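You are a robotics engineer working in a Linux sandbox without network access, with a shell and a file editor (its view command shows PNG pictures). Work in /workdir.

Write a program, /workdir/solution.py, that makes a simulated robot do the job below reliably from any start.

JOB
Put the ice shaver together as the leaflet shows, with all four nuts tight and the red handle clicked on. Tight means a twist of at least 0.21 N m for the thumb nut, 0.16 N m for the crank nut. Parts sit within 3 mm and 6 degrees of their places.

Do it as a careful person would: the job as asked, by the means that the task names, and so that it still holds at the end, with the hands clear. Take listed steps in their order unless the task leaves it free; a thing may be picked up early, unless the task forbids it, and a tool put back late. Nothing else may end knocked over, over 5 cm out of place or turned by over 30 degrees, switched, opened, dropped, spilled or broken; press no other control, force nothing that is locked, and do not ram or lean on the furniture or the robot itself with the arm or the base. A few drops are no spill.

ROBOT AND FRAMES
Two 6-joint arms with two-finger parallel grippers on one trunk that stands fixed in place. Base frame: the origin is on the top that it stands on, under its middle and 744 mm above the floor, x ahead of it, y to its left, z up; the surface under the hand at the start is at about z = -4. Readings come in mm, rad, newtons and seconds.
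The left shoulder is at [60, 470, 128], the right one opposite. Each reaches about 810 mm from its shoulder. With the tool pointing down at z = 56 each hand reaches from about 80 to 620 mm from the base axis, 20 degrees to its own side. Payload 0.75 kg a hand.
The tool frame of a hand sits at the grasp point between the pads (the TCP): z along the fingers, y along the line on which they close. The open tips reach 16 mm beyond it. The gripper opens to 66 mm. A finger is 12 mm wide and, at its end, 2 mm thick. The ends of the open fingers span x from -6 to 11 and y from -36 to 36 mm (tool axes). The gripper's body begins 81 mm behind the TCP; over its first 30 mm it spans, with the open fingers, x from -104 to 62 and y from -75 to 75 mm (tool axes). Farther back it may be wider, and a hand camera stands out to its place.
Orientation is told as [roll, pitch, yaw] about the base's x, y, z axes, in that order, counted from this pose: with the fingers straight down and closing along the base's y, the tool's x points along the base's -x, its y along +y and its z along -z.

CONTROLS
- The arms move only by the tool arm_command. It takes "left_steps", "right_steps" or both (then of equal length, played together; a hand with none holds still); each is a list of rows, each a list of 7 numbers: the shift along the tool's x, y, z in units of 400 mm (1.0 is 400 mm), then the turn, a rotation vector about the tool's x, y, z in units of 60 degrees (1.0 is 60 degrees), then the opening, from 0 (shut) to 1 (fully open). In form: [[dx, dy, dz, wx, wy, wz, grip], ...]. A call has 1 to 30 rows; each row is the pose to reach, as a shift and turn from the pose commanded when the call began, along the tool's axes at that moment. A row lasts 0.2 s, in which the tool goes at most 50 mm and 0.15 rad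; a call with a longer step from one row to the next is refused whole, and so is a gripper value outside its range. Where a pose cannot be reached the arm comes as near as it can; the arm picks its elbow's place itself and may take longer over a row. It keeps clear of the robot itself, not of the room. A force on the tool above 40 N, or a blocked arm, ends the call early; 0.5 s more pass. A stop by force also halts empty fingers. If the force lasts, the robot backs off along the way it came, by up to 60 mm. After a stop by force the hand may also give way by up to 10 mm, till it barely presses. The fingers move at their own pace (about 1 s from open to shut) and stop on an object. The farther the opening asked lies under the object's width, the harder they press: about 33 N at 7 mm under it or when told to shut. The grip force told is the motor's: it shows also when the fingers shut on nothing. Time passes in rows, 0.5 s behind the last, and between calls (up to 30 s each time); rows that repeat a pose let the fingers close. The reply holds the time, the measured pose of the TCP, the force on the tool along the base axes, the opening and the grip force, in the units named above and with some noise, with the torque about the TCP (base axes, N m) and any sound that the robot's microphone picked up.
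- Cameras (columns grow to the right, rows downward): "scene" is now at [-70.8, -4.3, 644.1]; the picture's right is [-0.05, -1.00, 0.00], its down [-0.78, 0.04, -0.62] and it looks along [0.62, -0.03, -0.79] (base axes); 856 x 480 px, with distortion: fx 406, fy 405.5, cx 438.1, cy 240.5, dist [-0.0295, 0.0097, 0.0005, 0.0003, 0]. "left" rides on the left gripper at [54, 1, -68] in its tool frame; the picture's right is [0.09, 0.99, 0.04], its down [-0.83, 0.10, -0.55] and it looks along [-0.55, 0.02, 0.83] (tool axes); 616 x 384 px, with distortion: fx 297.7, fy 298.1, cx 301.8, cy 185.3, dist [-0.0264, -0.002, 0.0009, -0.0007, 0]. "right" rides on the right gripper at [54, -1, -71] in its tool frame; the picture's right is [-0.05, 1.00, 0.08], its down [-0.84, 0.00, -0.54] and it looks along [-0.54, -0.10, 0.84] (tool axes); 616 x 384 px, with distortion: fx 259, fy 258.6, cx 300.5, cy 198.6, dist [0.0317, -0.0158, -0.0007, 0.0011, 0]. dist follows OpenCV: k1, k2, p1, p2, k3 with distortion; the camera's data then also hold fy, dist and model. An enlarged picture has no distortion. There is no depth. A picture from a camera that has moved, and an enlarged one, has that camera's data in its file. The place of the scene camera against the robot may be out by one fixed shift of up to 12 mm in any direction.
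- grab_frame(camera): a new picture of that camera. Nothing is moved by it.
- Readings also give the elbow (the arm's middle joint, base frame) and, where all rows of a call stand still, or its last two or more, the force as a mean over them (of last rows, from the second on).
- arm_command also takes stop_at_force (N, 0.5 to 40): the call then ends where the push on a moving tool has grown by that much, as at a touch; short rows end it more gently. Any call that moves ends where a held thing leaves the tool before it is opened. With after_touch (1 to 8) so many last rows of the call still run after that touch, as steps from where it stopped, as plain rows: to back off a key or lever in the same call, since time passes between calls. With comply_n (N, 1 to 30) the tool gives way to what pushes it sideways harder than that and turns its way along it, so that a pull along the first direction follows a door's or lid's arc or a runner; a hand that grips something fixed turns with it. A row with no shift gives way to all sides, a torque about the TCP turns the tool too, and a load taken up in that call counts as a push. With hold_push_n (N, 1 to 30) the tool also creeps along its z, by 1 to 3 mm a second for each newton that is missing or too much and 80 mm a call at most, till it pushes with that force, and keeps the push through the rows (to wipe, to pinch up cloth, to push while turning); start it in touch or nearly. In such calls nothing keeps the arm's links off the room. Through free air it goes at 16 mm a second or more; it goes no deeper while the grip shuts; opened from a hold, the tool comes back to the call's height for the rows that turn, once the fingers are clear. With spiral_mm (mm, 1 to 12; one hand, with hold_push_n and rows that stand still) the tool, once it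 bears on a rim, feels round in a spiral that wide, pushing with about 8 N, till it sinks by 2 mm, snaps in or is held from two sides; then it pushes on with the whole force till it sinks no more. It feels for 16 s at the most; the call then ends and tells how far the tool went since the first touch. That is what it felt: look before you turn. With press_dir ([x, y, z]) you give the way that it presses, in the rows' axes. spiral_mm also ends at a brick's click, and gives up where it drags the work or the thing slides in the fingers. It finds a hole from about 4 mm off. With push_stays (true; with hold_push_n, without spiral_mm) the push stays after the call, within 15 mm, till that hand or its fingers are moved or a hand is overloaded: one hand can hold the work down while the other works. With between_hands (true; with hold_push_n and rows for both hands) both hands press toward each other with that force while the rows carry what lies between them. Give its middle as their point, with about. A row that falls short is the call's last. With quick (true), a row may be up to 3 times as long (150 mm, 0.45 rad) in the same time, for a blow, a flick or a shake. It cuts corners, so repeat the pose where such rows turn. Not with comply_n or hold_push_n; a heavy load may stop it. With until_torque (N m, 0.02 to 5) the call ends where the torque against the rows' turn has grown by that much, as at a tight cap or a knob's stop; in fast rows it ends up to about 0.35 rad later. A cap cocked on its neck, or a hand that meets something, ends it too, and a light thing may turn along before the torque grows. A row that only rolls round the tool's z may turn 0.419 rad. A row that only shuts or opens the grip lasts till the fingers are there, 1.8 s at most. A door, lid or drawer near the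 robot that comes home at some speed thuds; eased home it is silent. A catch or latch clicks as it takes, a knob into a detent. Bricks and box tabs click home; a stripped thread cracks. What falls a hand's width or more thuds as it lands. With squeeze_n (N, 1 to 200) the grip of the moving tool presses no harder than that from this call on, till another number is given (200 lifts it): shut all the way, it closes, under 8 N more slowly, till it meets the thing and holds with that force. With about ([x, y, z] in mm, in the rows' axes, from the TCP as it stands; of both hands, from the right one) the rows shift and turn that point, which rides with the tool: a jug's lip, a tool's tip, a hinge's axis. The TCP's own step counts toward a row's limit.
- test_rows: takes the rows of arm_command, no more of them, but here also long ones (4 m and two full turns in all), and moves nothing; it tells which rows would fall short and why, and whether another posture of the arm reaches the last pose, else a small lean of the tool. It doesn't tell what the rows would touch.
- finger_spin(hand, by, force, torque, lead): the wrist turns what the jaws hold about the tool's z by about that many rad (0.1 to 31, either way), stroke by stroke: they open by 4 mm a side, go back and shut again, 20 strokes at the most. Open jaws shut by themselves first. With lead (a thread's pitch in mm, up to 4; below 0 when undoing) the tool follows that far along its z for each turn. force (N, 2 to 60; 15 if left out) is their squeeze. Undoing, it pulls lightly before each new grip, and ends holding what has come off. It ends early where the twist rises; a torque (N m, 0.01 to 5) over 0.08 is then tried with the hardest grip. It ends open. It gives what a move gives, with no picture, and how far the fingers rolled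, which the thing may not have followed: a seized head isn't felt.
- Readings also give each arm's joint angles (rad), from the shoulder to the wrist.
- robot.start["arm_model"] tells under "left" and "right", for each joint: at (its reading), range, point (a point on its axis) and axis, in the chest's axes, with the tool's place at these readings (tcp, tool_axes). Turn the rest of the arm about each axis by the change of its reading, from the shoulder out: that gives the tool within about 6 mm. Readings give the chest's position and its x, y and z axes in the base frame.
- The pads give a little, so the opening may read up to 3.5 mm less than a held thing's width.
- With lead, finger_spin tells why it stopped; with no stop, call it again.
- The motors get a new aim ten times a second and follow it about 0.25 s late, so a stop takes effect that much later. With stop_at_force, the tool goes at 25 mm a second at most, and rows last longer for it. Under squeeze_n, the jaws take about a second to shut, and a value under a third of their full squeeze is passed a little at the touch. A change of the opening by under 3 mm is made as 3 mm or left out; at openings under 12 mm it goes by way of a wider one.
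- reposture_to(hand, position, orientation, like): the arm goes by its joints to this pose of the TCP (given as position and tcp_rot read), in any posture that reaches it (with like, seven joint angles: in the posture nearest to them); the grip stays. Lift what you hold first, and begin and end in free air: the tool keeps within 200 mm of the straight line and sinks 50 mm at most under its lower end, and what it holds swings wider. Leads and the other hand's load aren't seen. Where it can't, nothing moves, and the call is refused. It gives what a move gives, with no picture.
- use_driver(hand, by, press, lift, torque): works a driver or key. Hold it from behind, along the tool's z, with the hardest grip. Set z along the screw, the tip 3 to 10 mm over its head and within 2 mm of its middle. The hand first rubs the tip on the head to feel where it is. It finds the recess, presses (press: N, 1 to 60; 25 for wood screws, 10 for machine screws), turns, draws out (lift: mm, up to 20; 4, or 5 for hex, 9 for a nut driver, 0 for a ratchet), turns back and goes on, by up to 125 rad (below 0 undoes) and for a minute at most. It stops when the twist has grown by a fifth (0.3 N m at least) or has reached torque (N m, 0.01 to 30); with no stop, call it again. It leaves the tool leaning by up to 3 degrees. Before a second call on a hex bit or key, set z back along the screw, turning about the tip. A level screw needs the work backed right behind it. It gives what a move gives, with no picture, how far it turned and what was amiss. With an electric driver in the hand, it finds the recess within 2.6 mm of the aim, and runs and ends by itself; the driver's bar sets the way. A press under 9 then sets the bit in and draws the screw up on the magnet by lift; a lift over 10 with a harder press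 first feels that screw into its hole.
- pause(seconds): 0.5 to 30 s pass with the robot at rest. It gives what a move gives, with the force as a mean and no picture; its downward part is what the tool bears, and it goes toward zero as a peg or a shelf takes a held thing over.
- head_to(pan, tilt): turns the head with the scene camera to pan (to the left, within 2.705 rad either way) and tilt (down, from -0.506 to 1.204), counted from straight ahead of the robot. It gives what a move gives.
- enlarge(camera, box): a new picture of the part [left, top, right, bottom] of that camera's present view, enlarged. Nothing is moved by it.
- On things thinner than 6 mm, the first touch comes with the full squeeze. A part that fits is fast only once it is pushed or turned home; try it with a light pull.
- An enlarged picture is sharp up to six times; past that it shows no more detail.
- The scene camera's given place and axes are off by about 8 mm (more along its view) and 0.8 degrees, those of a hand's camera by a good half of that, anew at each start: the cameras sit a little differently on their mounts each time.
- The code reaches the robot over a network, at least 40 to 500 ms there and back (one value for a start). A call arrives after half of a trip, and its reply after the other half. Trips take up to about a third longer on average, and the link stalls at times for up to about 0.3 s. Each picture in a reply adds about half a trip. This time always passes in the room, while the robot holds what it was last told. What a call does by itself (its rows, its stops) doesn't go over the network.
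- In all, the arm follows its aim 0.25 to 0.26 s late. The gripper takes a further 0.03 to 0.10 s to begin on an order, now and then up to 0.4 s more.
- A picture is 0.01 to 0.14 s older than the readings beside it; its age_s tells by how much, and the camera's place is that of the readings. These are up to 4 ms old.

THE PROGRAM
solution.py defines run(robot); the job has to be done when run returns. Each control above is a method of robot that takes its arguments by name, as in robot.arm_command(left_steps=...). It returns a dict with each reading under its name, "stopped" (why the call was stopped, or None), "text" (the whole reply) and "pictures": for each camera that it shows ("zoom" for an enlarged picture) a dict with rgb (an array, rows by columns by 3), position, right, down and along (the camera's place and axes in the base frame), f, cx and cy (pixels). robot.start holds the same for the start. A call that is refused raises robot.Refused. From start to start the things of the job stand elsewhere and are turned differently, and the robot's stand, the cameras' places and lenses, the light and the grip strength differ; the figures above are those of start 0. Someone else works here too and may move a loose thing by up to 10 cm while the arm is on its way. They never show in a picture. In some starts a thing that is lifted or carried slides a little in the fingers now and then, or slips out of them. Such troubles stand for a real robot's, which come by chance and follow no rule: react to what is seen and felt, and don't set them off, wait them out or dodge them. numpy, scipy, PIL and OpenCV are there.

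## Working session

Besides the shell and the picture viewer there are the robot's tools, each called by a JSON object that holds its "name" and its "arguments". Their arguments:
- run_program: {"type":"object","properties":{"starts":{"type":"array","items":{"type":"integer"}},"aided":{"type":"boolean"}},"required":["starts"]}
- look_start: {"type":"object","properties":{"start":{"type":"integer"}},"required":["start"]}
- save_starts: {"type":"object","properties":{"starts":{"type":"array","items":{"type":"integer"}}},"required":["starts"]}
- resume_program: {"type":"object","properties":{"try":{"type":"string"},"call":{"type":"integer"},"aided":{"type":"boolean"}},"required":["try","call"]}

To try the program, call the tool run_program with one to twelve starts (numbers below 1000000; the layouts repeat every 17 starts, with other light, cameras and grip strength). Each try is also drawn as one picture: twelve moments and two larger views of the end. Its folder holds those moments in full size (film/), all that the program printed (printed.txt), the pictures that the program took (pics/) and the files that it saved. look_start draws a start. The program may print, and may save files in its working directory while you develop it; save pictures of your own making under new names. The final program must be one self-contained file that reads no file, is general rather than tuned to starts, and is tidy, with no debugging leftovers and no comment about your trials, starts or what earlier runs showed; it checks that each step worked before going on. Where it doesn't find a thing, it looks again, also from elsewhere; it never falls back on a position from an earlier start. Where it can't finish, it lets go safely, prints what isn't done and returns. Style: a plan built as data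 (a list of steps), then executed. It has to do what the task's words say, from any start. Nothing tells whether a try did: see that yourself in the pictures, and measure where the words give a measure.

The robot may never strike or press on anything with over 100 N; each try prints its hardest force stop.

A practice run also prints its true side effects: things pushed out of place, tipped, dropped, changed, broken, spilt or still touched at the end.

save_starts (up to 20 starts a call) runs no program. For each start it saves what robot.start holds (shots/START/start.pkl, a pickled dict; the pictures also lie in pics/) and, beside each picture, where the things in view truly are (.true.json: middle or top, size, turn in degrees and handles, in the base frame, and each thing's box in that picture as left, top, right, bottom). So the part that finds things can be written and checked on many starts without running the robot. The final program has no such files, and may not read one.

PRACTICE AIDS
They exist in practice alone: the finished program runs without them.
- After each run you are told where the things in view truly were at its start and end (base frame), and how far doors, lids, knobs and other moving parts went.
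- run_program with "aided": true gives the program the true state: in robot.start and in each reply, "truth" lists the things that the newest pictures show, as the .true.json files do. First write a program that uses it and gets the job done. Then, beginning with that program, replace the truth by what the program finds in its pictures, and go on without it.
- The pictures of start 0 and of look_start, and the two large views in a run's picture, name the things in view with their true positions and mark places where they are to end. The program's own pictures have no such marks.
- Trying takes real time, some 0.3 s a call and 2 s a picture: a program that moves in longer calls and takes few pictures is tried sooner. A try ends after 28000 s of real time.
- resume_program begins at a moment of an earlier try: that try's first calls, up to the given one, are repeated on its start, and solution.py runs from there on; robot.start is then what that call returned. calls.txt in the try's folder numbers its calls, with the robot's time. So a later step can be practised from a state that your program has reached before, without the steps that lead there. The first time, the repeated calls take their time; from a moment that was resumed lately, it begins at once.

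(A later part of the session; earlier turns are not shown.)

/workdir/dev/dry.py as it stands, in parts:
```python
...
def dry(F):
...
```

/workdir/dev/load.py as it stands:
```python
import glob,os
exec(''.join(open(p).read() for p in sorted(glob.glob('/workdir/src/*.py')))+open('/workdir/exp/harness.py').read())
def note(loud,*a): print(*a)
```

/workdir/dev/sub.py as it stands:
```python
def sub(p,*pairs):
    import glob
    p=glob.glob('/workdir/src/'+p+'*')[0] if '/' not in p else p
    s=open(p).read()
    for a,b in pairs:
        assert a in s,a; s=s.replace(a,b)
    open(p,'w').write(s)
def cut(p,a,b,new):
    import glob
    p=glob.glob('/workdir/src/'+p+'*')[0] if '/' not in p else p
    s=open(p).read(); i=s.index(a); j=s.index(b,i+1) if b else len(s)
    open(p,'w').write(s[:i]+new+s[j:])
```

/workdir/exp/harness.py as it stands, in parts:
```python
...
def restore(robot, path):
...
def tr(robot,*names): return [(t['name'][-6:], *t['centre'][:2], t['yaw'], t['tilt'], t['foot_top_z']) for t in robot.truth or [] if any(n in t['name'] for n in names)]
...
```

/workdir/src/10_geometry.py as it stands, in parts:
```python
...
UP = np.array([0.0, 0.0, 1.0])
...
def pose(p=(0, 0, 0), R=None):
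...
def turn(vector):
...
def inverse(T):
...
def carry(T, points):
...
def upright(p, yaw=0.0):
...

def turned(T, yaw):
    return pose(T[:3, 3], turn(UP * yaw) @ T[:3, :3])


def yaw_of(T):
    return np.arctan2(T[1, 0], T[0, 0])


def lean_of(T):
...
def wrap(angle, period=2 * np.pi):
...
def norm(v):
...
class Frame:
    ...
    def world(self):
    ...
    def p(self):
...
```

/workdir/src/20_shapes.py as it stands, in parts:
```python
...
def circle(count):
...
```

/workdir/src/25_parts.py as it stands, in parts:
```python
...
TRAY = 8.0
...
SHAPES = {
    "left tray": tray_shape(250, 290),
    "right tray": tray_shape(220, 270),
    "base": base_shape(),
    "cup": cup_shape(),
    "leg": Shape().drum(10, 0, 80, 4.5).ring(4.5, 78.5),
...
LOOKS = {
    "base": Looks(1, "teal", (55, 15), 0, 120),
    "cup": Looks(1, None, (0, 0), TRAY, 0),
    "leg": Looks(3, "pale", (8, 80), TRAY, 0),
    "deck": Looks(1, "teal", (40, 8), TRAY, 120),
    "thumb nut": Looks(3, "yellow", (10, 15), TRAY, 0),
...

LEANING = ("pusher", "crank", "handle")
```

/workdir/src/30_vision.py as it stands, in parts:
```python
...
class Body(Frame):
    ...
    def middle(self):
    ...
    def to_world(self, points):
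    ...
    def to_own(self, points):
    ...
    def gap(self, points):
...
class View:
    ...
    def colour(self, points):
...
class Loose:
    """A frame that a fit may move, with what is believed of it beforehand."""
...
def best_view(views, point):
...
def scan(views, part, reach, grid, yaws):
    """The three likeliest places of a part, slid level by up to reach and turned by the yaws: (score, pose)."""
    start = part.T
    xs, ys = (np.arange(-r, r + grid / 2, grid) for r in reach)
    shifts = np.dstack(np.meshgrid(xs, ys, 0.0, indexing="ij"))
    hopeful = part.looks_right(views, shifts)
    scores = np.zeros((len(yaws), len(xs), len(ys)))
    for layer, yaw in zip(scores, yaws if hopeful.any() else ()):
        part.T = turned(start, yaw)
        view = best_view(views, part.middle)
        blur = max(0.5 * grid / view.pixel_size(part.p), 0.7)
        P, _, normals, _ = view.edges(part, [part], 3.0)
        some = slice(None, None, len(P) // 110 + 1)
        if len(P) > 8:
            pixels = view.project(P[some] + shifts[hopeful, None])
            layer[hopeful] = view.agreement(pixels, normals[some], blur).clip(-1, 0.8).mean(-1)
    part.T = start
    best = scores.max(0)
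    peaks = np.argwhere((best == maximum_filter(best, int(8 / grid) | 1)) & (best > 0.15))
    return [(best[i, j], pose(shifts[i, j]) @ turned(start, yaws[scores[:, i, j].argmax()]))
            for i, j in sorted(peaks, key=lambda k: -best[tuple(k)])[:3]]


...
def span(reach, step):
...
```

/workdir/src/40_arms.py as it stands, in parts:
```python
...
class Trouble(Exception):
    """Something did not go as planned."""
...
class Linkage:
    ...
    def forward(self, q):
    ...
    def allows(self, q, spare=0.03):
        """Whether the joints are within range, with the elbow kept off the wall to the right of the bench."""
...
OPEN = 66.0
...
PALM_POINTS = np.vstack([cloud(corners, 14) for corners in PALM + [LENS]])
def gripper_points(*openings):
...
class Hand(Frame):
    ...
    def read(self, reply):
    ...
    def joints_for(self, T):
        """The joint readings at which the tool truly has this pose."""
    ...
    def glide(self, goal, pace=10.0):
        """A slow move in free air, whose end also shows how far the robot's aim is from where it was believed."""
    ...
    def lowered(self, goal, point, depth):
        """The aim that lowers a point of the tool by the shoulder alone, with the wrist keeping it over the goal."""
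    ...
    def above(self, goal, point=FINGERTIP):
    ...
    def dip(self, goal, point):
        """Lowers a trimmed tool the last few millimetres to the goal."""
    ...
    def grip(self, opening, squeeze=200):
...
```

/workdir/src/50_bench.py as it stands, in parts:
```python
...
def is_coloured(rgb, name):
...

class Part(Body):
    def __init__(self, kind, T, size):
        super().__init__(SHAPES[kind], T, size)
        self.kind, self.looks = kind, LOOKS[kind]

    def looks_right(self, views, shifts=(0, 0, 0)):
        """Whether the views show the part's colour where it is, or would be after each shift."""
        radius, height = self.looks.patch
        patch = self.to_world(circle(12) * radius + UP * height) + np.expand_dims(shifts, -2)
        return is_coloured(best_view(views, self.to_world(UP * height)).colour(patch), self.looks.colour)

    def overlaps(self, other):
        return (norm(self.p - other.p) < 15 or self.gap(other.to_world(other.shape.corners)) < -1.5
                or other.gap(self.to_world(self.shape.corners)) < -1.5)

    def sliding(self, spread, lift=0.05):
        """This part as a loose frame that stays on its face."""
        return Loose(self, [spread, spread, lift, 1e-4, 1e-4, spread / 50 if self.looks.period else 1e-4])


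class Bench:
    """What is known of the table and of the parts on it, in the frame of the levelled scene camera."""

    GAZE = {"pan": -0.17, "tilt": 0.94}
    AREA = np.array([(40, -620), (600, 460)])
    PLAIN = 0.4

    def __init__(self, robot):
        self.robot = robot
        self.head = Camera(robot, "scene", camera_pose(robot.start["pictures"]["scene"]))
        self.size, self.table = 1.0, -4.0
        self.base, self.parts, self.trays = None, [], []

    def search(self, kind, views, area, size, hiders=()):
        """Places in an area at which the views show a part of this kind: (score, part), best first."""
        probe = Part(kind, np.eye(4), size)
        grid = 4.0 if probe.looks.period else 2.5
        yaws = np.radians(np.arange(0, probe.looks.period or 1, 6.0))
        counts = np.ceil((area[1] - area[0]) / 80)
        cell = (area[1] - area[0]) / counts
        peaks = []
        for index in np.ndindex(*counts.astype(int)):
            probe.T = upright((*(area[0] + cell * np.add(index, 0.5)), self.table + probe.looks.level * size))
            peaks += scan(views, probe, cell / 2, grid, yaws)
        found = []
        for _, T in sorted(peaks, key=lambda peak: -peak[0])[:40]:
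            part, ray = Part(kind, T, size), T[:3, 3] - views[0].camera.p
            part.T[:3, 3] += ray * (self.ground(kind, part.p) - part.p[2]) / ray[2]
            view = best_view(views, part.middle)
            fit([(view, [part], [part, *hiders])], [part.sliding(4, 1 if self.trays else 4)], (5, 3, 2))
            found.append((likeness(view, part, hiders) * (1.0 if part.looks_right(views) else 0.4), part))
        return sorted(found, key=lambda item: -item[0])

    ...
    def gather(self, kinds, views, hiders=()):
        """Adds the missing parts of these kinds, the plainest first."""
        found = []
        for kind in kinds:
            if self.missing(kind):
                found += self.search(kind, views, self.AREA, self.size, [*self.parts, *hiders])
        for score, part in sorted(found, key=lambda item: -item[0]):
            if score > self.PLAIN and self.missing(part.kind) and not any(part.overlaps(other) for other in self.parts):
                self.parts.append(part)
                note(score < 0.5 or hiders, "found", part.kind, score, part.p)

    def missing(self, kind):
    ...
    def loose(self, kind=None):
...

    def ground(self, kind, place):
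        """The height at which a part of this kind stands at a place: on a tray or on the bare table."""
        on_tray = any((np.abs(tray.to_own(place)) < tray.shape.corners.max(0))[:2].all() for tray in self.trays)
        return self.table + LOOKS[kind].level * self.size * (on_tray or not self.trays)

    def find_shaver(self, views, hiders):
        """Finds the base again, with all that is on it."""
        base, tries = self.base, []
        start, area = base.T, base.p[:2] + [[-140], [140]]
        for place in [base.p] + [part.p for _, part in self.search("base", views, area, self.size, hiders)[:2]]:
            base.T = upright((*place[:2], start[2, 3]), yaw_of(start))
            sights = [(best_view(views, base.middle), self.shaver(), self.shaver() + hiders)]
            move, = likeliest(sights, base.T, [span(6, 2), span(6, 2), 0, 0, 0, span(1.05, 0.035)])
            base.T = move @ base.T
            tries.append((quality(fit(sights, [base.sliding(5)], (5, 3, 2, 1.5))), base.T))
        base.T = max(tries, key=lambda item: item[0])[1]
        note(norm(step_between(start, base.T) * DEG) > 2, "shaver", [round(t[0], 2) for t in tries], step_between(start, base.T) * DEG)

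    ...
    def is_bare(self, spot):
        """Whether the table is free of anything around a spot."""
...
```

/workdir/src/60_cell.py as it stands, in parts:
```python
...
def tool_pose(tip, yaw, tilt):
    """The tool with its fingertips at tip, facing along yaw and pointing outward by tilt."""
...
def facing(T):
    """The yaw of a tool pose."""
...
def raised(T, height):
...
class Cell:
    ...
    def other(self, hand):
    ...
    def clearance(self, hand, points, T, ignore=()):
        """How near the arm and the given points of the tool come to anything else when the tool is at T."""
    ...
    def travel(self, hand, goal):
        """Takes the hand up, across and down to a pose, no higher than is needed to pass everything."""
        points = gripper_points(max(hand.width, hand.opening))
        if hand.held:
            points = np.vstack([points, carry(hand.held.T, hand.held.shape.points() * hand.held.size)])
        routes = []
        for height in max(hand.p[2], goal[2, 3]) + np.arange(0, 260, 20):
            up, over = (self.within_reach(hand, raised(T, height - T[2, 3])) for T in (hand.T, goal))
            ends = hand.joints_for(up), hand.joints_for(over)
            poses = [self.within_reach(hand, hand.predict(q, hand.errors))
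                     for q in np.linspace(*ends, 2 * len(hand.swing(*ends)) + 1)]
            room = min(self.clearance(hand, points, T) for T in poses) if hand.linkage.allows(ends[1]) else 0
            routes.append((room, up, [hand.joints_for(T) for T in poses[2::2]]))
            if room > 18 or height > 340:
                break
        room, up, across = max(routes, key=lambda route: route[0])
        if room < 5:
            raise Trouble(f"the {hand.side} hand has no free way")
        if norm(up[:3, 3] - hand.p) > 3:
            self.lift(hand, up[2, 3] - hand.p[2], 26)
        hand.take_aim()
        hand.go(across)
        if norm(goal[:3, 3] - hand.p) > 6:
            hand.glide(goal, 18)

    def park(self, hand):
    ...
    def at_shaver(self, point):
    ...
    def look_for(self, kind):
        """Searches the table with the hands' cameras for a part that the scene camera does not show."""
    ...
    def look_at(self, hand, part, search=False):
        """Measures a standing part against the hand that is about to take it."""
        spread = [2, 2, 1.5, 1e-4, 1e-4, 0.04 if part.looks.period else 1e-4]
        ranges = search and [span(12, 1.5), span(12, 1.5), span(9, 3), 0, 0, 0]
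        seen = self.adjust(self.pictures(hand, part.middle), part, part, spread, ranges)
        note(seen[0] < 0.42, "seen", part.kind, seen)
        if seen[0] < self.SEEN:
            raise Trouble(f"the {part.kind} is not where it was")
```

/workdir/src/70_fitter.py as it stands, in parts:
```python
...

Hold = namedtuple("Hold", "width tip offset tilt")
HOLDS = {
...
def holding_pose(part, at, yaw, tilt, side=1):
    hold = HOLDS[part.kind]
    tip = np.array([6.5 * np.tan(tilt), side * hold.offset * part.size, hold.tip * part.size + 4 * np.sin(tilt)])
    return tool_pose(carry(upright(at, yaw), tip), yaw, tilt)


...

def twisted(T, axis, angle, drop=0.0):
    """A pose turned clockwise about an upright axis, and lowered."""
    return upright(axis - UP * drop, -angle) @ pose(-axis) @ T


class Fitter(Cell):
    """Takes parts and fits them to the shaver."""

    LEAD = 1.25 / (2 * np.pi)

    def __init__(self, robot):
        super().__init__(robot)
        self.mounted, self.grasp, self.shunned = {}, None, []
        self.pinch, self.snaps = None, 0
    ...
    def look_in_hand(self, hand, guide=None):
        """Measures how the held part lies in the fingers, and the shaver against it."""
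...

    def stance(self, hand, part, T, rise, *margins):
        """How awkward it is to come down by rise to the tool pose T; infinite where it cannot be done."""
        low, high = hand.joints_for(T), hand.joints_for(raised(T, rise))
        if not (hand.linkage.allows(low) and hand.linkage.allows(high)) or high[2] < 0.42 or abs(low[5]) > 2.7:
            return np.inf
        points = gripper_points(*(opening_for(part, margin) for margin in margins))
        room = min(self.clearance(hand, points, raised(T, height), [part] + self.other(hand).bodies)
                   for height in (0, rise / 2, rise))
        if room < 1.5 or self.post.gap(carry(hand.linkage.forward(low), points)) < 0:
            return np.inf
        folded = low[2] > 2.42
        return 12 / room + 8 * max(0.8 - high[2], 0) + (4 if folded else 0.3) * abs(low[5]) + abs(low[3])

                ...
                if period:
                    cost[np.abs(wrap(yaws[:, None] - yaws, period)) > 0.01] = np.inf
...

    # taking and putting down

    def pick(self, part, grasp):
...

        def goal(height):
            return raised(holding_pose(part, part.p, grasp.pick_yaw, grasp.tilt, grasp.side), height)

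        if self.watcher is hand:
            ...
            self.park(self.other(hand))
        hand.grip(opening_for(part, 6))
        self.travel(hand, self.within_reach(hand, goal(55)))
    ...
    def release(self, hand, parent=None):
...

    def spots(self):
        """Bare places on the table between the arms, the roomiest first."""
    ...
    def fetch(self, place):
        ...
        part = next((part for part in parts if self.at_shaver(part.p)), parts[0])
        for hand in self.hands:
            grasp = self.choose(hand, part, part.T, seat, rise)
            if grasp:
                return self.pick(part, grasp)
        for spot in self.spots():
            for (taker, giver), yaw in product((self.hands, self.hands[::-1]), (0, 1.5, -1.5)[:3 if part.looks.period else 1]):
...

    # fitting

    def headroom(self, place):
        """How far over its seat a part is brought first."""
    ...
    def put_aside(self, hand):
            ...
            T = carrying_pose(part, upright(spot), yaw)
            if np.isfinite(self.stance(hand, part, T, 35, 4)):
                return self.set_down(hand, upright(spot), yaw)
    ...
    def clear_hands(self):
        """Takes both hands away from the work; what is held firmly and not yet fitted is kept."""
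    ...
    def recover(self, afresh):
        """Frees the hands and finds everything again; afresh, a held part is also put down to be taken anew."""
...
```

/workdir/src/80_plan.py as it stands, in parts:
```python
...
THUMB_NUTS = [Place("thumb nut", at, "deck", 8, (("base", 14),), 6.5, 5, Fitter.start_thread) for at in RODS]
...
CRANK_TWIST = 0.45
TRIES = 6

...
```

View /workdir/start0/pics/000_scene.png

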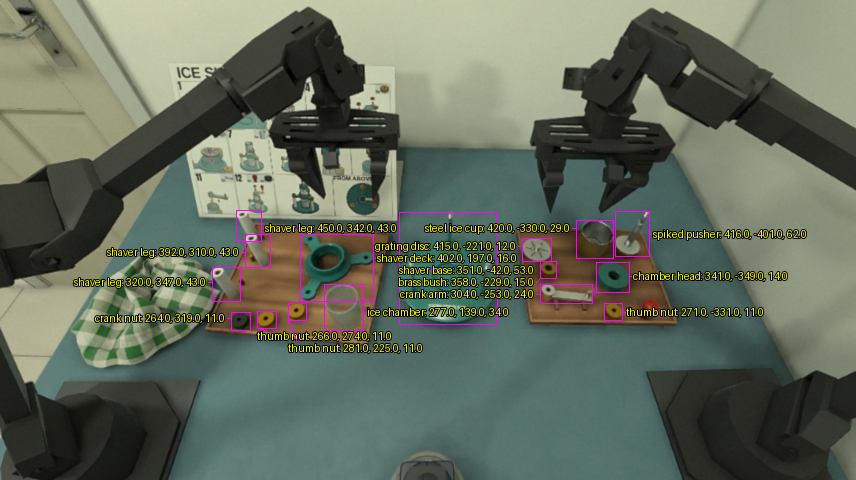

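```bash
cd /workdir; for r in runs/047_* runs/049_* runs/052_*; do grep -h -E 'TROUBLE|CRASH' $r/notes.txt | cut -c1-170 | head -7 | sed "s|^|${r#runs/} |"; done; ls runs/052_start11 | grep -v '^o' | tr '\n' ' '; ls runs/052_start11/pics | wc -l
```

```text
047_start0 * [222] TROUBLE put leg 2 over its rod the left arm stopped: stopped in row 4 (left hand): the held thing left the tool; the commanded pose is now the measured one ['moun
047_start0 * [461] TROUBLE put thumb nut 1 onto its rod the thumb nut is not where it was ['mount', 'fetch', 'pick', 'look_at'] None
047_start0 * [795] TROUBLE tighten thumb nut 2 the thumb nut cannot be turned ['screw', 'stroke_for'] None
047_start0 * [1387] TROUBLE put the bush into the head the bush is out of reach ['mount', 'fetch'] None
047_start0 * [1412] TROUBLE put the bush into the head the bush is out of reach ['mount', 'fetch'] None
047_start0 * [1433] TROUBLE put the bush into the head the bush is out of reach ['mount', 'fetch'] None
047_start0 * [1454] TROUBLE put the bush into the head the bush is out of reach ['mount', 'fetch'] None
047_start15 * [39] TROUBLE find the parts the right arm stopped: stopped in row 15 (right hand): the force on the tool passed its limit at 40 N (the readings are from after the stop)
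047_start15 * [88] TROUBLE find the parts the right arm stopped: stopped in row 15 (right hand): the force on the tool passed its limit at 44 N (the readings are from after the stop)
047_start15 * [137] TROUBLE find the parts the right arm stopped: stopped in row 15 (right hand): the force on the tool passed its limit at 48 N (the readings are from after the stop
047_start15 * [143] TROUBLE find the parts the right arm stopped: stopped in row 4 (right hand): the force on the tool passed its limit at 40 N (the readings are from after the stop)
047_start15 * [191] TROUBLE find the parts the right arm stopped: stopped in row 15 (right hand): the force on the tool passed its limit at 46 N (the readings are from after the stop
047_start15 * [197] TROUBLE find the parts the right arm stopped: stopped in row 4 (right hand): the force on the tool passed its limit at 40 N (the readings are from after the stop)
047_start4 * [195] TROUBLE put leg 2 over its rod the right arm stopped: stopped in row 11 (right hand): the arm was blocked (upper arm on something outside); the commanded pose is 
047_start4 * [217] TROUBLE put leg 2 over its rod the right arm stopped: stopped in row 11 (right hand): the arm was blocked; the commanded pose is now the measured one ['mount', 'i
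047_start4 * [318] TROUBLE put leg 3 over its rod the right arm stopped: stopped in row 11 (right hand): the arm was blocked; the commanded pose is now the measured one ['mount', 'i
047_start4 * [340] TROUBLE put leg 3 over its rod the right arm stopped: stopped in row 9 (right hand): the arm was blocked (upper arm on something outside); the commanded pose is n
047_start4 * [446] TROUBLE put the deck onto the legs the right arm stopped: stopped in row 10 (right hand): the arm was blocked (upper arm on something outside); the commanded pose
047_start4 * [468] TROUBLE put the deck onto the legs the right arm stopped: stopped in row 10 (right hand): the arm was blocked; the commanded pose is now the measured one ['mount'
047_start4 * [570] TROUBLE put thumb nut 1 onto its rod the crank nut is not where it was ['mount', 'fetch', 'pick', 'look_in_hand', 'adjust', 'expect_near'] None
047_start7 * [438] TROUBLE put thumb nut 1 onto its rod the thumb nut is not where it was ['mount', 'fetch', 'pick', 'look_at'] None
047_start7 * [462] TROUBLE put thumb nut 1 onto its rod the right arm stopped: out of reach ['mount', 'fetch', 'pick', 'line_to', 'go', 'follow', 'send', 'send'] None
047_start7 * [490] TROUBLE put thumb nut 1 onto its rod the right arm stopped: out of reach ['mount', 'fetch', 'pick', 'line_to', 'go', 'follow', 'send', 'send'] None
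047_start7 * [518] TROUBLE put thumb nut 1 onto its rod the right arm stopped: out of reach ['mount', 'fetch', 'pick', 'line_to', 'go', 'follow', 'send', 'send'] None
047_start7 * [546] TROUBLE put thumb nut 1 onto its rod the right arm stopped: out of reach ['mount', 'fetch', 'pick', 'line_to', 'go', 'follow', 'send', 'send'] None
047_start7 * [574] TROUBLE put thumb nut 1 onto its rod the right arm stopped: out of reach ['mount', 'fetch', 'pick', 'line_to', 'go', 'follow', 'send', 'send'] None
049_start0 * [1070] TROUBLE put the grating disc into the deck the right arm stopped: stopped in row 4 (right hand): the held thing left the tool; the commanded pose is now the meas
049_start0 * [1096] TROUBLE put the grating disc into the deck the disc is not where it was ['mount', 'fetch', 'pick', 'look_at'] None
049_start0 * [1220] TROUBLE put the pusher into the chamber the pusher has left the hand ['mount', 'fetch', 'pick', 'look_in_hand'] None
049_start11 * [337] TROUBLE put the deck onto the legs the deck is not where it was ['mount', 'fetch', 'pick', 'look_at'] None
049_start11 * [464] TROUBLE put thumb nut 1 onto its rod the thumb nut does not go home ['mount', 'insert'] None
049_start11 * [469] TROUBLE put thumb nut 1 onto its rod the right arm stopped: stopped in row 6 (right hand): the held thing left the tool; the commanded pose is now the measured on
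049_start11 * [595] TROUBLE put thumb nut 1 onto its rod the thumb nut does not go in ['mount', 'insert', 'enter'] None
049_start11 * [672] TROUBLE put thumb nut 1 onto its rod the thumb nut does not go in ['mount', 'insert', 'enter'] None
049_start11 * [775] TROUBLE put thumb nut 1 onto its rod the thumb nut does not go in ['mount', 'insert', 'enter'] None
049_start11 * [856] TROUBLE put thumb nut 1 onto its rod the thumb nut does not go in ['mount', 'insert', 'enter'] None
049_start13 * [913] TROUBLE put thumb nut 3 onto its rod the thumb nut is not where it was ['mount', 'fetch', 'pick', 'look_at'] None
049_start14 * [70] TROUBLE put the cup into the base the cup is not where it was ['mount', 'fetch', 'pick', 'look_at'] None
049_start14 * [1735] TROUBLE tighten the crank nut the crank nut does not come tight ['screw_crank_nut', 'screw'] None
049_start15 * [324] TROUBLE put the deck onto the legs the deck is not where it was ['mount', 'fetch', 'pick', 'look_at'] None
049_start15 * [1431] TROUBLE put the crank nut onto the shaft the right arm stopped: out of reach ['mount', 'fetch', 'pick', 'line_to', 'go', 'follow', 'send', 'send'] None
049_start15 * [1455] TROUBLE put the crank nut onto the shaft the right arm stopped: out of reach ['mount', 'fetch', 'pick', 'line_to', 'go', 'follow', 'send', 'send'] None
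052_start11 * [408] TROUBLE put thumb nut 1 onto its rod the right arm stopped: stopped in row 5 (right hand): the held thing left the tool; the commanded pose is now the measured on
052_start11 * [1134] TROUBLE put thumb nut 3 onto its rod the thumb nut is out of reach ['mount', 'fetch'] None
052_start11 * [1163] TROUBLE put thumb nut 3 onto its rod the thumb nut is out of reach ['mount', 'fetch'] None
052_start11 * [1188] TROUBLE put thumb nut 3 onto its rod the thumb nut is out of reach ['mount', 'fetch'] None
052_start11 * [1213] TROUBLE put thumb nut 3 onto its rod the thumb nut is out of reach ['mount', 'fetch'] None
052_start11 * [1238] TROUBLE put thumb nut 3 onto its rod the thumb nut is out of reach ['mount', 'fetch'] None
052_start11 * [1263] TROUBLE put thumb nut 3 onto its rod the thumb nut is out of reach ['mount', 'fetch'] None
calls.txt film film.png moves.txt notes.txt pics printed.txt solution.py state1121.pkl state1134.pkl state116.pkl state1163.pkl state1188.pkl state1213.pkl state1238.pkl state1263.pkl state1275.pkl state205.pkl state261.pkl state353.pkl state391.pkl state408.pkl state484.pkl state59.pkl state894.pkl state963.pkl truth.txt 880
```

```bash
cd /workdir; cp -r src old/src_052; cat > /tmp/e1.py <<'EOF'
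exec(open('/workdir/dev/sub.py').read())
sub('10',('''def yaw_of(T):''','''def twisted(T, axis, angle, drop=0.0):
    """A pose turned clockwise about an upright axis, and lowered."""
    return upright(axis - UP * drop, -angle) @ pose(-axis) @ T


def yaw_of(T):'''))
sub('25',('''}


LEANING = ("pusher", "crank", "handle")
''','''}

LEANING = ("pusher", "crank", "handle")

# A standing part is taken with the fingertips at a height, this far off its axis, and tilted by no more than this.
Hold = namedtuple("Hold", "width height offset tilt")
HOLDS = {
    "cup": Hold(1, 37, 29.4, 30),
    "leg": Hold(20, 60, 0, 20),
    "deck": Hold(4.3, 11, 31.85, 40),
    "thumb nut": Hold(28, 4.5, 0, 30),
    "disc": Hold(12, 5, 0, 20),
    "chamber": Hold(58, 46, 0, 30),
    "pusher": Hold(14, 68, 0, 40),
    "head": Hold(58, 9.5, 0, 40),
    "bush": Hold(30, 16, 0, 40),
    "crank": Hold(24, 11.5, 0, 40),
    "crank nut": Hold(28, 4.5, 0, 30),
    "handle": Hold(27, 24, 0, 40),
}

# A fallen part lies at one of its rests. It is taken by the waist and let go at one of its drops (leans in degrees).
Waist = namedtuple("Waist", "width height offset rests drops")
WAISTS = {
    "cup": Waist(59, 37, 0, (88,), (0, 15, 88)),
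    "leg": Waist(20, 62, 0, (90,), (0, 90)),
    "thumb nut": Waist(28, 6.5, 0, (90, 180), (0, 15, 30, 90, 100, 180)),
    "disc": Waist(58, 1.5, 0, (152,), (60, 72, 152)),
    "chamber": Waist(58, 42, 0, (90,), (0, 15, 90)),
    "pusher": Waist(14, 64, 0, (102,), (0, 102)),
    "head": Waist(58, 12, 0, (90, 180), (0, 20, 40, 90, 180)),
    "bush": Waist(30, 15, 0, (90, 180), (0, 12, 90, 100, 180)),
    "crank nut": Waist(28, 6.5, 0, (90, 180), (0, 15, 30, 90, 100, 180)),
    "handle": Waist(27, 30, 0, (80,), (0, 80)),
}

'''))
sub('30',('''        part.T = turned(start, yaw)
''','''        part.T = twisted(start, centre, yaw)
'''),('''    start = part.T
    xs, ys''','''    start, centre = part.T, part.patch().mean(0)
    xs, ys'''),('turned(start, yaws[scores[:, i, j].argmax()])','twisted(start, centre, yaws[scores[:, i, j].argmax()])'))
sub('10',('''def turned(T, yaw):
    return pose(T[:3, 3], turn(UP * yaw) @ T[:3, :3])


''',''))
cut('50','class Part(Body):','    def overlaps','''class Part(Body):
    fallen = False

    def __init__(self, kind, T, size):
        super().__init__(SHAPES[kind], T, size)
        self.kind, self.looks, self.fallen = kind, LOOKS[kind], lean_of(T) > 0.5

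    @property
    def hold(self):
        return (WAISTS if self.fallen else HOLDS)[self.kind]

    @property
    def waist(self):
        return UP * self.hold.height * self.size

    @property
    def lying(self):
        return self.fallen and lean_of(self.T) < 3

    @property
    def period(self):
        """The turn about the upright after which the part looks the same (degrees), or 0 if it is round."""
        return 360 if self.lying else self.looks.period

    def patch(self):
        """Points at which the part shows its colour."""
        radius, height = self.looks.patch
        return self.middle + circle(12) * 5 if self.fallen else self.to_world(circle(12) * radius + UP * height)

    def looks_right(self, views, shifts=(0, 0, 0)):
        """Whether the views show the part's colour where it is, or would be after each shift."""
        patch = self.patch()
        return is_coloured(best_view(views, patch.mean(0)).colour(patch + np.expand_dims(shifts, -2)), self.looks.colour)

    def overhang(self, R):
        """How far the part reaches below its foot when it is turned like this."""
        return max(-(self.shape.points() @ R[2, :3]).min() * self.size, 0)

''')
sub('50',('''        return Loose(self, [spread, spread, lift, 1e-4, 1e-4, spread / 50 if self.looks.period else 1e-4])''',
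'''        root = np.kron(np.eye(2), self.T[:3, :3].T) * [spread, spread, lift, 1e-4, 1e-4, spread / 50 if self.period else 1e-4]
        return Loose(self, root @ root.T)'''),
('''size, hiders=()):
        """Places in an area at which the views show a part of this kind: (score, part), best first."""
        probe = Part(kind, np.eye(4), size)
        grid = 4.0 if probe.looks.period else 2.5
        yaws = np.radians(np.arange(0, probe.looks.period or 1, 6.0))
''','''size, hiders=(), lean=0):
        """Places in an area at which the views show a part of this kind, at this lean: (score, part), best first."""
        R = turn((0, np.radians(lean), 0))
        probe = Part(kind, pose(R=R), size)
        grid, height = 4.0 if probe.period else 2.5, self.ground(probe, True)
        yaws = np.radians(np.arange(0, probe.period or 1, 6.0))
'''),
('''upright((*(area[0] + cell * np.add(index, 0.5)), self.table + probe.looks.level * size))''','''pose((*(area[0] + cell * np.add(index, 0.5)), height), R)'''),
('''(self.ground(kind, part.p) - part.p[2])''','''(self.ground(part, not self.trays or self.on_tray(part.p)) - part.p[2])'''),
('''        """Adds the missing parts of these kinds, the plainest first."""
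        found = []
        for kind in kinds:
            if self.missing(kind):
                found += self.search(kind, views, self.AREA, self.size, [*self.parts, *hiders])
''','''        """Adds the missing parts of these kinds, the plainest first; once the trays are known, also fallen ones."""
        found = []
        for kind in filter(self.missing, kinds):
            for lean in (0, *WAISTS[kind].rests) if self.trays and kind in WAISTS else (0,):
                found += [(score * (0.92 if lean else 1), part)
                          for score, part in self.search(kind, views, self.AREA, self.size, [*self.parts, *hiders], lean)]
'''),
('''"found", part.kind, score, part.p)''','''"found", part.kind, score, part.p, round(lean_of(part.T) * 57.3), {round(lean_of(p.T) * 57.3): round(s, 2) for s, p in sorted(found, key=lambda item: item[0]) if p.kind == part.kind and norm(p.middle - part.middle) < 50})'''))
cut('50','    def ground(','    def find_shaver','''    def on_tray(self, points):
        inside = [(np.abs(tray.to_own(points)) < tray.shape.corners.max(0))[..., :2].all(-1) for tray in self.trays]
        return np.any(inside, 0)

    def ground(self, part, on_tray):
        """The height of a part's foot when it rests on a tray or on the bare table."""
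        if part.fallen:
            return self.table + TRAY * part.size * on_tray + part.overhang(part.T)
        return self.table + part.looks.level * part.size * on_tray

    def height_over(self, points):
        """How far the lowest of the points is over the table or a tray."""
        return (points[:, 2] - self.table - TRAY * self.size * self.on_tray(points)).min()

''')
sub('60',('''            room = min(self.clearance(hand, points, T) for T in poses) if hand.linkage.allows(ends[1]) else 0
''','''            room = hand.linkage.allows(ends[1]) and min(
                min(self.clearance(hand, points, T), self.bench.height_over(carry(T, points))) for T in poses)
'''),
('''        """Measures a standing part against the hand that is about to take it."""
        spread = [2, 2, 1.5, 1e-4, 1e-4, 0.04 if part.looks.period else 1e-4]
''','''        """Measures a part against the hand that is about to take it."""
        lean = 0.04 if part.lying else 1e-4
        spread = [2, 2, 1.5, lean, lean, 0.04 if part.looks.period else 1e-4]
'''))
cut('70','Hold = namedtuple','class Fitter','''# Where room is short the fingers open less, go less deep, and at last may graze a neighbour.
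Care = namedtuple("Care", "margin shallow room")
CARES = (Care(6, 0, 1.5), Care(3.5, 0, 1.5), Care(3.5, 3.5, 1), Care(2.5, 2, -3))

Grasp = namedtuple("Grasp", "hand tilt side pick_yaw put_yaw care goal", defaults=(CARES[0], None))
Stroke = namedtuple("Stroke", "tilt first last")
Pinch = namedtuple("Pinch", "q force")
YAWS = np.radians(np.arange(-180, 180, 15))


def heading(part):
    """Where the top of a lying part points."""
    return np.arctan2(part.T[1, 2], part.T[0, 2])


def holding_pose(part, at, yaw, tilt, side=1):
    """The tool pose, facing along yaw, that holds a part whose foot is at a point."""
    if part.fallen:
        yaw += part.lying * wrap(heading(part) - yaw, np.pi)
        return tool_pose(at + part.T[:3, :3] @ part.waist, yaw, tilt) @ pose(UP * 4)
    tip = part.waist + (6.5 * np.tan(tilt), side * part.hold.offset * part.size, 4 * np.sin(tilt))
    return tool_pose(carry(upright(at, yaw), tip), yaw, tilt)


def carrying_pose(part, goal, yaw):
    """The tool pose, facing about along yaw, at which the held part is at goal."""
    T = goal @ inverse(part.T)
    twist = wrap(facing(T) - yaw)
    if part.looks.period:
        twist -= wrap(twist, np.radians(part.looks.period))
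    return twisted(T, carry(goal, part.waist), twist)


def opening_for(part, margin):
    return min(part.hold.width * part.size + 2 * margin, OPEN)


''')
sub('70',('HOLDS[part.kind]','part.hold'))
cut('70','    def stance(','    # taking and putting','''    def stance(self, hand, part, T, rise, care=None):
        """How awkward it is to come down by rise to the tool pose T, to let a part go or to take it with some care.

        It is infinite where it cannot be done.
        """
        low, high = hand.joints_for(T), hand.joints_for(raised(T, rise))
        if not (hand.linkage.allows(low) and hand.linkage.allows(high)) or high[2] < 0.42 or abs(low[5]) > 2.7:
            return np.inf
        points = gripper_points(*(opening_for(part, margin) for margin in ((care.margin, 1) if care else (4,))))
        room = min(self.clearance(hand, points, raised(T, height), [part] + self.other(hand).bodies)
                   for height in (0, rise / 2, rise))
        spare = min(room - (care or CARES[0]).room, self.bench.height_over(carry(T, PALM_POINTS)) - 5)
        if spare < 0 or self.post.gap(carry(hand.linkage.forward(low), points)) < 0:
            return np.inf
        folded = low[2] > 2.42
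        return 12 / (spare + 1.5) + 8 * max(0.8 - high[2], 0) + (4 if folded else 0.3) * abs(low[5]) + abs(low[3])

    def taking(self, hand, part, at, yaws, tilt, side, care):
        """How awkward it is to take a part at a point, facing along each yaw; ways that have failed count as worse."""
        shunned = sum(6 * np.cos(yaws - yaw) ** 4 for where, yaw in self.shunned if norm(where - at) < 15)
        poses = [raised(holding_pose(part, at, yaw, tilt, side), care.shallow) for yaw in yaws]
        return 0.7 * np.array([self.stance(hand, part, T, 24, care) for T in poses]) + shunned

    def choose(self, hand, part, start, goal, rise, care):
        """The least awkward grasp with which this hand can take a standing part at start and put it at goal, or None."""
        period = np.radians(part.looks.period)
        askew = yaw_of(start) - yaw_of(goal) if period else 0.0
        options = []
        for tilt, side in product(np.radians(np.arange(0, part.hold.tilt + 1, 10)), (1, -1) if part.hold.offset else (1,)):
            pick = self.taking(hand, part, start[:3, 3], YAWS + askew, tilt, side, care)
            if np.isfinite(pick).any():
                put = [self.stance(hand, part, holding_pose(part, goal[:3, 3], yaw, tilt, side), rise) for yaw in YAWS]
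                cost = pick[:, None] + put + 3 * tilt
                if period:
                    cost[np.abs(wrap(YAWS[:, None] - YAWS, period)) > 0.01] = np.inf
                i, j = np.unravel_index(cost.argmin(), cost.shape)
                options.append((cost[i, j], Grasp(hand, tilt, side, YAWS[i] + askew, YAWS[j], care, goal)))
        return cheapest(options)

    def choose_turn(self, part, spots, lean, care):
        """The least awkward grasp with which a fallen part can be turned to this lean and put on a spot, or None."""
        angle, options = max(lean_of(part.T) - lean, 0), []
        for hand, sense, tilt in product(self.hands, (1, -1), np.radians(span(50, 5))):
            yaws = np.array([heading(part) + np.pi * (sense < 0)]) if part.lying else YAWS
            pick = self.taking(hand, part, part.p, yaws, tilt, 1, care)
            if np.isfinite(pick).any():
                pick_yaw = yaws[pick.argmin()]
                held = inverse(raised(holding_pose(part, part.p, pick_yaw, tilt), care.shallow)) @ part.T
                points = carry(held, part.shape.corners * part.size)
                R = (tool_pose(UP, 0, tilt + sense * angle) @ held)[:3, :3]
                foot = UP * part.overhang(R) - R @ part.waist * (1, 1, 0)
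                for spot, yaw in product(spots, YAWS[::2]):
                    goal = upright(spot, yaw) @ pose(foot, R)
                    put = self.stance(hand, part, goal @ inverse(held), 35)
                    if np.isfinite(put) and self.clearance(hand, points, goal @ inverse(held), [part]) > 12:
                        options.append((pick.min() + put + abs(tilt), Grasp(hand, tilt, 1, pick_yaw, yaw, care, goal)))
        return cheapest(options)

''')
sub('70',('''class Fitter(Cell):''','''def cheapest(options):
    cost, grasp = min(options, key=lambda option: option[0], default=(np.inf, None))
    note(False, "choose", cost, grasp and (grasp.hand.side, np.degrees([grasp.tilt, grasp.pick_yaw, grasp.put_yaw]), grasp.care))
    return grasp if np.isfinite(cost) else None


class Fitter(Cell):'''),
('''grasp.tilt, grasp.side), height)''','''grasp.tilt, grasp.side), height + grasp.care.shallow)'''),
('''hand.grip(opening_for(part, 6))''','''hand.grip(opening_for(part, grasp.care.margin))'''),
('self.stance(hand, part, T, 35, 4)','self.stance(hand, part, T, 35)'))
cut('70','    def spots(','    # fitting','''    def spots(self, ys=(0, -40, 40, -80, 80)):
        """Bare places on the table between the arms, the roomiest first."""
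        bodies = self.bench.parts + self.bench.trays + [self.post]
        bodies = [body for body in bodies if not getattr(body, "fallen", False)]
        spots = [np.array([x, y, self.bench.table]) for x, y in product((125, 145, 165), ys)]
        rooms = [min(body.gap([spot + UP * 10]) for body in bodies) for spot in spots]
        for room, spot in sorted(zip(rooms, spots), key=lambda item: abs(item[1][1]) - item[0]):
            if room > 40 and self.bench.is_bare(spot):
                yield spot

    def set_down(self, hand, goal, yaw):
        """Puts the held part on the table."""
        part = hand.held
        self.travel(hand, raised(carrying_pose(part, goal, yaw), 35))
        self.look_in_hand(hand)
        hand.glide(raised(carrying_pose(part, goal, yaw), 7))
        for _ in range(3):
            if hand.above(carrying_pose(part, goal, yaw)) > 1:
                hand.dip(raised(carrying_pose(part, goal, yaw), -2), part.T[:3, 3])
        note(abs(part.p[2] - goal[2, 3]) > 1.5, "set down", part.p - goal[:3, 3], lean_of(part.world()) * 57.3, tr(hand.robot, part.kind))
        self.release(hand)
        if part.fallen:
            self.bench.parts.remove(part)
            self.recover(afresh=False)
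        else:
            part.T = upright((*part.p[:2], goal[2, 3]), yaw_of(part.T))

    def stand_up(self, part):
        """Turns a fallen part as far toward upright as one grasp allows, or at least brings it into the open."""
        self.clear_hands()
        spots = [spot for y in (0, -90, 90, -180, 180) for spot in islice(self.spots([y]), 1)]
        leans = [lean for lean in np.radians(part.hold.drops) if lean < lean_of(part.T) + 0.15]
        for care, lean in product(CARES, leans):
            grasp = self.choose_turn(part, spots, lean, care)
            if grasp:
                note(True, "stand up", part.kind, lean_of(part.T) * 57.3, lean * 57.3, grasp.goal[:3, 3])
                self.pick(part, grasp)
                return self.set_down(grasp.hand, grasp.goal, grasp.put_yaw)
        raise Trouble(f"the fallen {part.kind} is out of reach")

    def standing(self, kind):
        """The loose parts of a kind that stand upright; where there is none, one is looked for and stood up."""
        for _ in range(5):
            if not self.bench.loose(kind):
                self.look_for(kind)
            parts = [part for part in self.bench.loose(kind) if not part.fallen]
            if parts:
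                return sorted(parts, key=lambda part: norm(part.p))
            self.stand_up(self.bench.loose(kind)[0])
        raise Trouble(f"the {kind} does not stand up")

    def fetch(self, place):
        """Takes a part for this place with a hand that can fit it, passing it across the table if need be."""
        parts = self.standing(place.kind)
        seat, rise = raised(self.seat(place), place.rest + 3), self.headroom(place) - place.rest - 3
        for care, part in product(CARES, [part for part in parts if self.at_shaver(part.p)] or parts):
            for hand in self.hands:
                grasp = self.choose(hand, part, part.T, seat, rise, care)
                if grasp:
                    return self.pick(part, grasp)
            for spot in self.spots():
                for giver, yaw in product(self.hands[::-1], (0, 1.5, -1.5) if part.looks.period else (0,)):
                    between = upright(spot, yaw_of(part.T) + yaw)
                    first = self.choose(giver, part, part.T, between, 35, care)
                    second = first and self.choose(self.other(giver), part, between, seat, rise, CARES[0])
                    if second:
                        self.park(second.hand)
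                        self.pick(part, first)
                        self.set_down(giver, between, first.put_yaw)
                        return self.pick(part, second)
        raise Trouble(f"the {place.kind} is out of reach")

''')
sub('70',('''        for hand in self.hands:
            if afresh and hand.held:
''','''        for hand in self.hands:
            if hand.held and hand.held.fallen:
                self.set_down(hand, self.grasp.goal, self.grasp.put_yaw)
            elif hand.held and afresh:
'''))
sub('80',('TRIES = 6','TRIES = 8'))
EOF
python3 /tmp/e1.py; grep -n 'turned(' src/*; cat > dev/t.py <<'EOF'
exec(open('/workdir/dev/load.py').read())
F=restore(None,'/workdir/runs/052_start11/state1134.pkl')
part=F.bench.loose('thumb nut')[0]; hand=F.right; place=THUMB_NUTS[2]
seat=raised(F.seat(place),9.5); rise=F.headroom(place)-9.5
for care in CARES:
    t=time.time(); F.choose(hand,part,part.T,seat,rise,care); print(time.time()-t)
    for tilt in (0,.35): print(F.taking(hand,part,part.p,YAWS,tilt,1,care))
EOF
python3 dev/t.py; cat dev/sv.py
```

```text
choose inf None
0.26248693466186523
[inf inf inf inf inf inf inf inf inf inf inf inf inf inf inf inf inf inf inf inf inf inf inf inf]
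[inf inf inf inf inf inf inf inf inf inf inf inf inf inf inf inf inf inf inf inf inf inf inf inf]
choose 3.5868449415298516 ('right', array([ 0., 15., 45.]), Care(margin=3.5, shallow=0, room=1.5))
0.3722996711730957
[  inf   inf   inf   inf   inf   inf   inf   inf   inf   inf   inf   inf  4.85  2.61   inf   inf   inf   inf   inf   inf   inf   inf   inf 11.46]
[inf inf inf inf inf inf inf inf inf inf inf inf inf inf inf inf inf inf inf inf inf inf inf inf]
choose 3.2530218236644473 ('right', array([ 0., 15., 45.]), Care(margin=3.5, shallow=3.5, room=1))
0.5294322967529297
[  inf   inf   inf   inf 11.41 10.66  9.91  9.17  8.44  7.71  6.98   inf  4.06  2.28  6.    6.14  6.85  7.57  8.29  9.02  9.75   inf   inf   inf]
[ inf  inf  inf  inf  inf  inf  inf  inf  inf  inf  inf  inf  inf  inf  inf  inf  inf  inf  inf  inf  inf 3.32  inf  inf]
choose 2.0002056191606963 ('right', array([ 0., 15., 45.]), Care(margin=2.5, shallow=2, room=-3))
0.6072020530700684
[ inf  inf  inf 9.37 8.62 7.87 7.12 6.38 5.65 4.92 3.95 3.41 1.9  1.03 2.13 3.35 4.06 4.78 5.5  6.23 6.96 7.69 8.2   inf]
[ inf  inf  inf  inf 2.32 3.02 3.04 3.05  inf  inf  inf  inf  inf  inf  inf 5.52 6.6  7.56 8.28 8.85 2.69 2.01  inf  inf]
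exec(open('/workdir/dev/tools.py').read())
import json,resource
DEG=1
def note(l,*a):
    if l or a[0]=="found" and a[2]<.53: print(*a)
class Fake:
    def __init__(s,D): s.D=D; s.start=D['start']; s.i=0
    def head_to(s,**k): pass
    def grab_frame(s,camera): return {'pictures':{'scene':s.D['wide']}}
    def enlarge(s,camera,box): s.i+=1; return {'pictures':{'zoom':s.D['tiles'][(s.i-1)%len(s.D['tiles'])]}}
for a in sys.argv[1:]:
    i=int(a); t=time.time()
    B=Bench(Fake(pickle.load(open(f'runs/008_start{i}/log.pkl','rb')))); B.survey()
    print(i,len(B.parts),round(B.size,3),round(time.time()-t),resource.getrusage(0).ru_maxrss//1000)
    for k in LOOKS:
        if B.missing(k):
            vs=B.tiles()
            for s,p in B.search(k,vs,B.AREA,B.size,B.parts)[:5]: print('missing',k,round(s,2),p.p,[o.kind for o in B.parts if p.overlaps(o)], best_view(vs,p.middle).colour(p.to_world(circle(12)*p.looks.patch[0]+UP*p.looks.patch[1])))
```

```bash
cd /workdir; python3 - <<'EOF'
exec(open('/workdir/dev/sub.py').read())
sub('70',('''        bodies = [body for body in bodies if not getattr(body, "fallen", False)]
''',''))
EOF
cat > dev/dryfall.py <<'EOF'
exec(open('/workdir/dev/dry.py').read())
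ORDER=['cup','leg','deck','thumb nut','disc','chamber','pusher','head','bush','crank','crank nut','handle']
_sd=Fitter.set_down
def sd(F,h,goal,yaw):
    p=h.held; l0=p.fallen; _sd(F,h,goal,yaw)
    if l0:
        lean=lean_of(goal)*57.3; rest=0 if lean<75 else min(p.hold.rests,key=lambda r:abs(r-lean))
        q=Part(p.kind,pose(goal[:3,3],turn(UP*np.arctan2(goal[1,2],goal[0,2]))@turn((0,np.radians(rest),0))),p.size); q.T[2,3]=F.bench.ground(q,False); F.bench.parts.append(q)
        F.out[-1]+=f'>{lean:.0f}'+'!'*CARES.index(F.grasp.care)
Fitter.set_down=sd
rng=np.random.default_rng(int(sys.argv[1]))
for kind,w in WAISTS.items():
  for rest in w.rests:
    i=rng.integers(17); F=world(i,3); B=F.bench; F.out=[]; F.step='x'; F.kinds=[kind]
    for h in F.hands: F.park(h)
    p=B.loose(kind)[0]
    B.parts=[q for q in B.parts if q is not p and (q.kind=='base' or ORDER.index(q.kind)>=ORDER.index(kind))]
    while True:
        q=Part(kind,pose(R=turn(UP*rng.uniform(0,6.3))@turn((0,np.radians(rest),0))),B.size); q.T[:2,3]=p.p[:2]+rng.normal(0,35,2)-q.middle[:2]; q.T[2,3]=B.ground(q,B.on_tray(q.middle))
        if min(o.gap(q.to_world(q.shape.points())) for o in B.parts+B.trays)>0: break
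    B.parts.append(q); t=time.time(); at=q.middle.round()
    try: F.standing(kind)
    except Trouble as e: F.out.append(f"<<{e} {[f.name for f in traceback.extract_tb(e.__traceback__)][2:]}>>")
    print(i,kind,rest,at,*F.out,F.stat['room'][0],round(time.time()-t),flush=True)
EOF
(python3 dev/dryfall.py 1 > /tmp/a.txt 2>&1 &  python3 dev/dryfall.py 2 > /tmp/b.txt 2>&1; wait); cat /tmp/a.txt /tmp/b.txt
```

```text
8 cup 88 [285.  33.  31.] cu:L30 <<the left arm does not reach there ['stand_up', 'sd', 'set_down', 'recover', 'clear_hands', 'park', 'travel', 'lift', 'go']>> 20.7 6
8 leg 90 [442. 215.  12.] 60.0 0
7 thumb nut 90 [322. 278.  18.] 60.0 0
13 thumb nut 180 [193. 256.   5.] 60.0 0
4 disc 152 [ 371. -267.   15.] di:R-45 <<the right hand has no free way ['stand_up', 'pick', 'pick', 'travel']>> 60.0 4
9 chamber 90 [ 352. -306.   31.] ch:R40 <<the right arm does not reach there ['stand_up', 'sd', 'set_down', 'recover', 'clear_hands', 'park', 'travel', 'lift', 'go']>> 4.0 3
7 pusher 102 [ 351. -479.   18.] pu:R-25>0 9.7 2
10 head 90 [ 366. -307.   25.] he:R50 <<the right arm does not reach there ['stand_up', 'sd', 'set_down', 'recover', 'clear_hands', 'park', 'travel', 'lift', 'go']>> 8.4 4
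15 head 180 [ 261. -395.   15.] he:R-40 <<the right hand has no free way ['stand_up', 'pick', 'pick', 'travel']>> 60.0 19
12 bush 90 [ 330. -304.   20.] bu:R-45>0 3.8 3
3 bush 180 [ 314. -354.   17.] bu:R-40 <<the right hand has no free way ['stand_up', 'pick', 'pick', 'travel']>> 60.0 15
9 crank nut 90 [376. 258.  16.] cn:L-45>0 14.3 2
0 crank nut 180 [283. 305.  11.] cn:L50 <<the left arm does not reach there ['stand_up', 'sd', 'set_down', 'recover', 'clear_hands', 'park', 'travel', 'lift', 'go']>> 7.2 18
3 handle 80 [ 252. -449.   10.] ha:R-40 <<the right hand has no free way ['stand_up', 'pick', 'pick', 'travel']>> 60.0 3
14 cup 88 [267. -27.  30.] cu:L35 <<the left arm does not reach there ['stand_up', 'sd', 'set_down', 'recover', 'clear_hands', 'park', 'travel', 'lift', 'go']>> 15.4 4
4 leg 90 [429. 302.  15.] 60.0 0
14 thumb nut 90 [260. 290.  22.] 60.0 0
0 thumb nut 180 [ 275. -362.   11.] 60.0 0
5 disc 152 [ 391. -273.   14.] di:R-25>72 1.6 4
5 chamber 90 [ 373. -370.   32.] ch:R-10>15 5.4 4
10 pusher 102 [ 352. -450.   11.] pu:R0>102 pu:L5>102 pu:L-35 <<the left hand has no free way ['stand_up', 'pick', 'pick', 'travel']>> 27.8 9
8 head 90 [ 491. -324.   23.] he:R-40 <<the right hand has no free way ['stand_up', 'pick', 'pick', 'travel']>> 60.0 3
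13 head 180 [ 428. -235.   15.] he:R45 <<the right arm does not reach there ['stand_up', 'sd', 'set_down', 'recover', 'clear_hands', 'park', 'travel', 'lift', 'go']>> 4.4 22
6 bush 90 [ 351. -352.   20.] bu:R50 <<the right arm does not reach there ['stand_up', 'sd', 'set_down', 'recover', 'clear_hands', 'park', 'travel', 'lift', 'go']>> 1.5 1
9 bush 180 [ 319. -241.   13.] bu:R-40>90 bu:L-40>0 7.1 19
8 crank nut 90 [210. 206.   8.] cn:L50 <<the left arm does not reach there ['stand_up', 'sd', 'set_down', 'recover', 'clear_hands', 'park', 'travel', 'lift', 'go']>> 7.3 3
1 crank nut 180 [268. 211.  17.] cn:L50 <<the left arm does not reach there ['stand_up', 'sd', 'set_down', 'recover', 'clear_hands', 'park', 'travel', 'lift', 'go']>> 10.6 21
11 handle 80 [ 257. -466.   18.] ha:R-20>0 1.7 1
```

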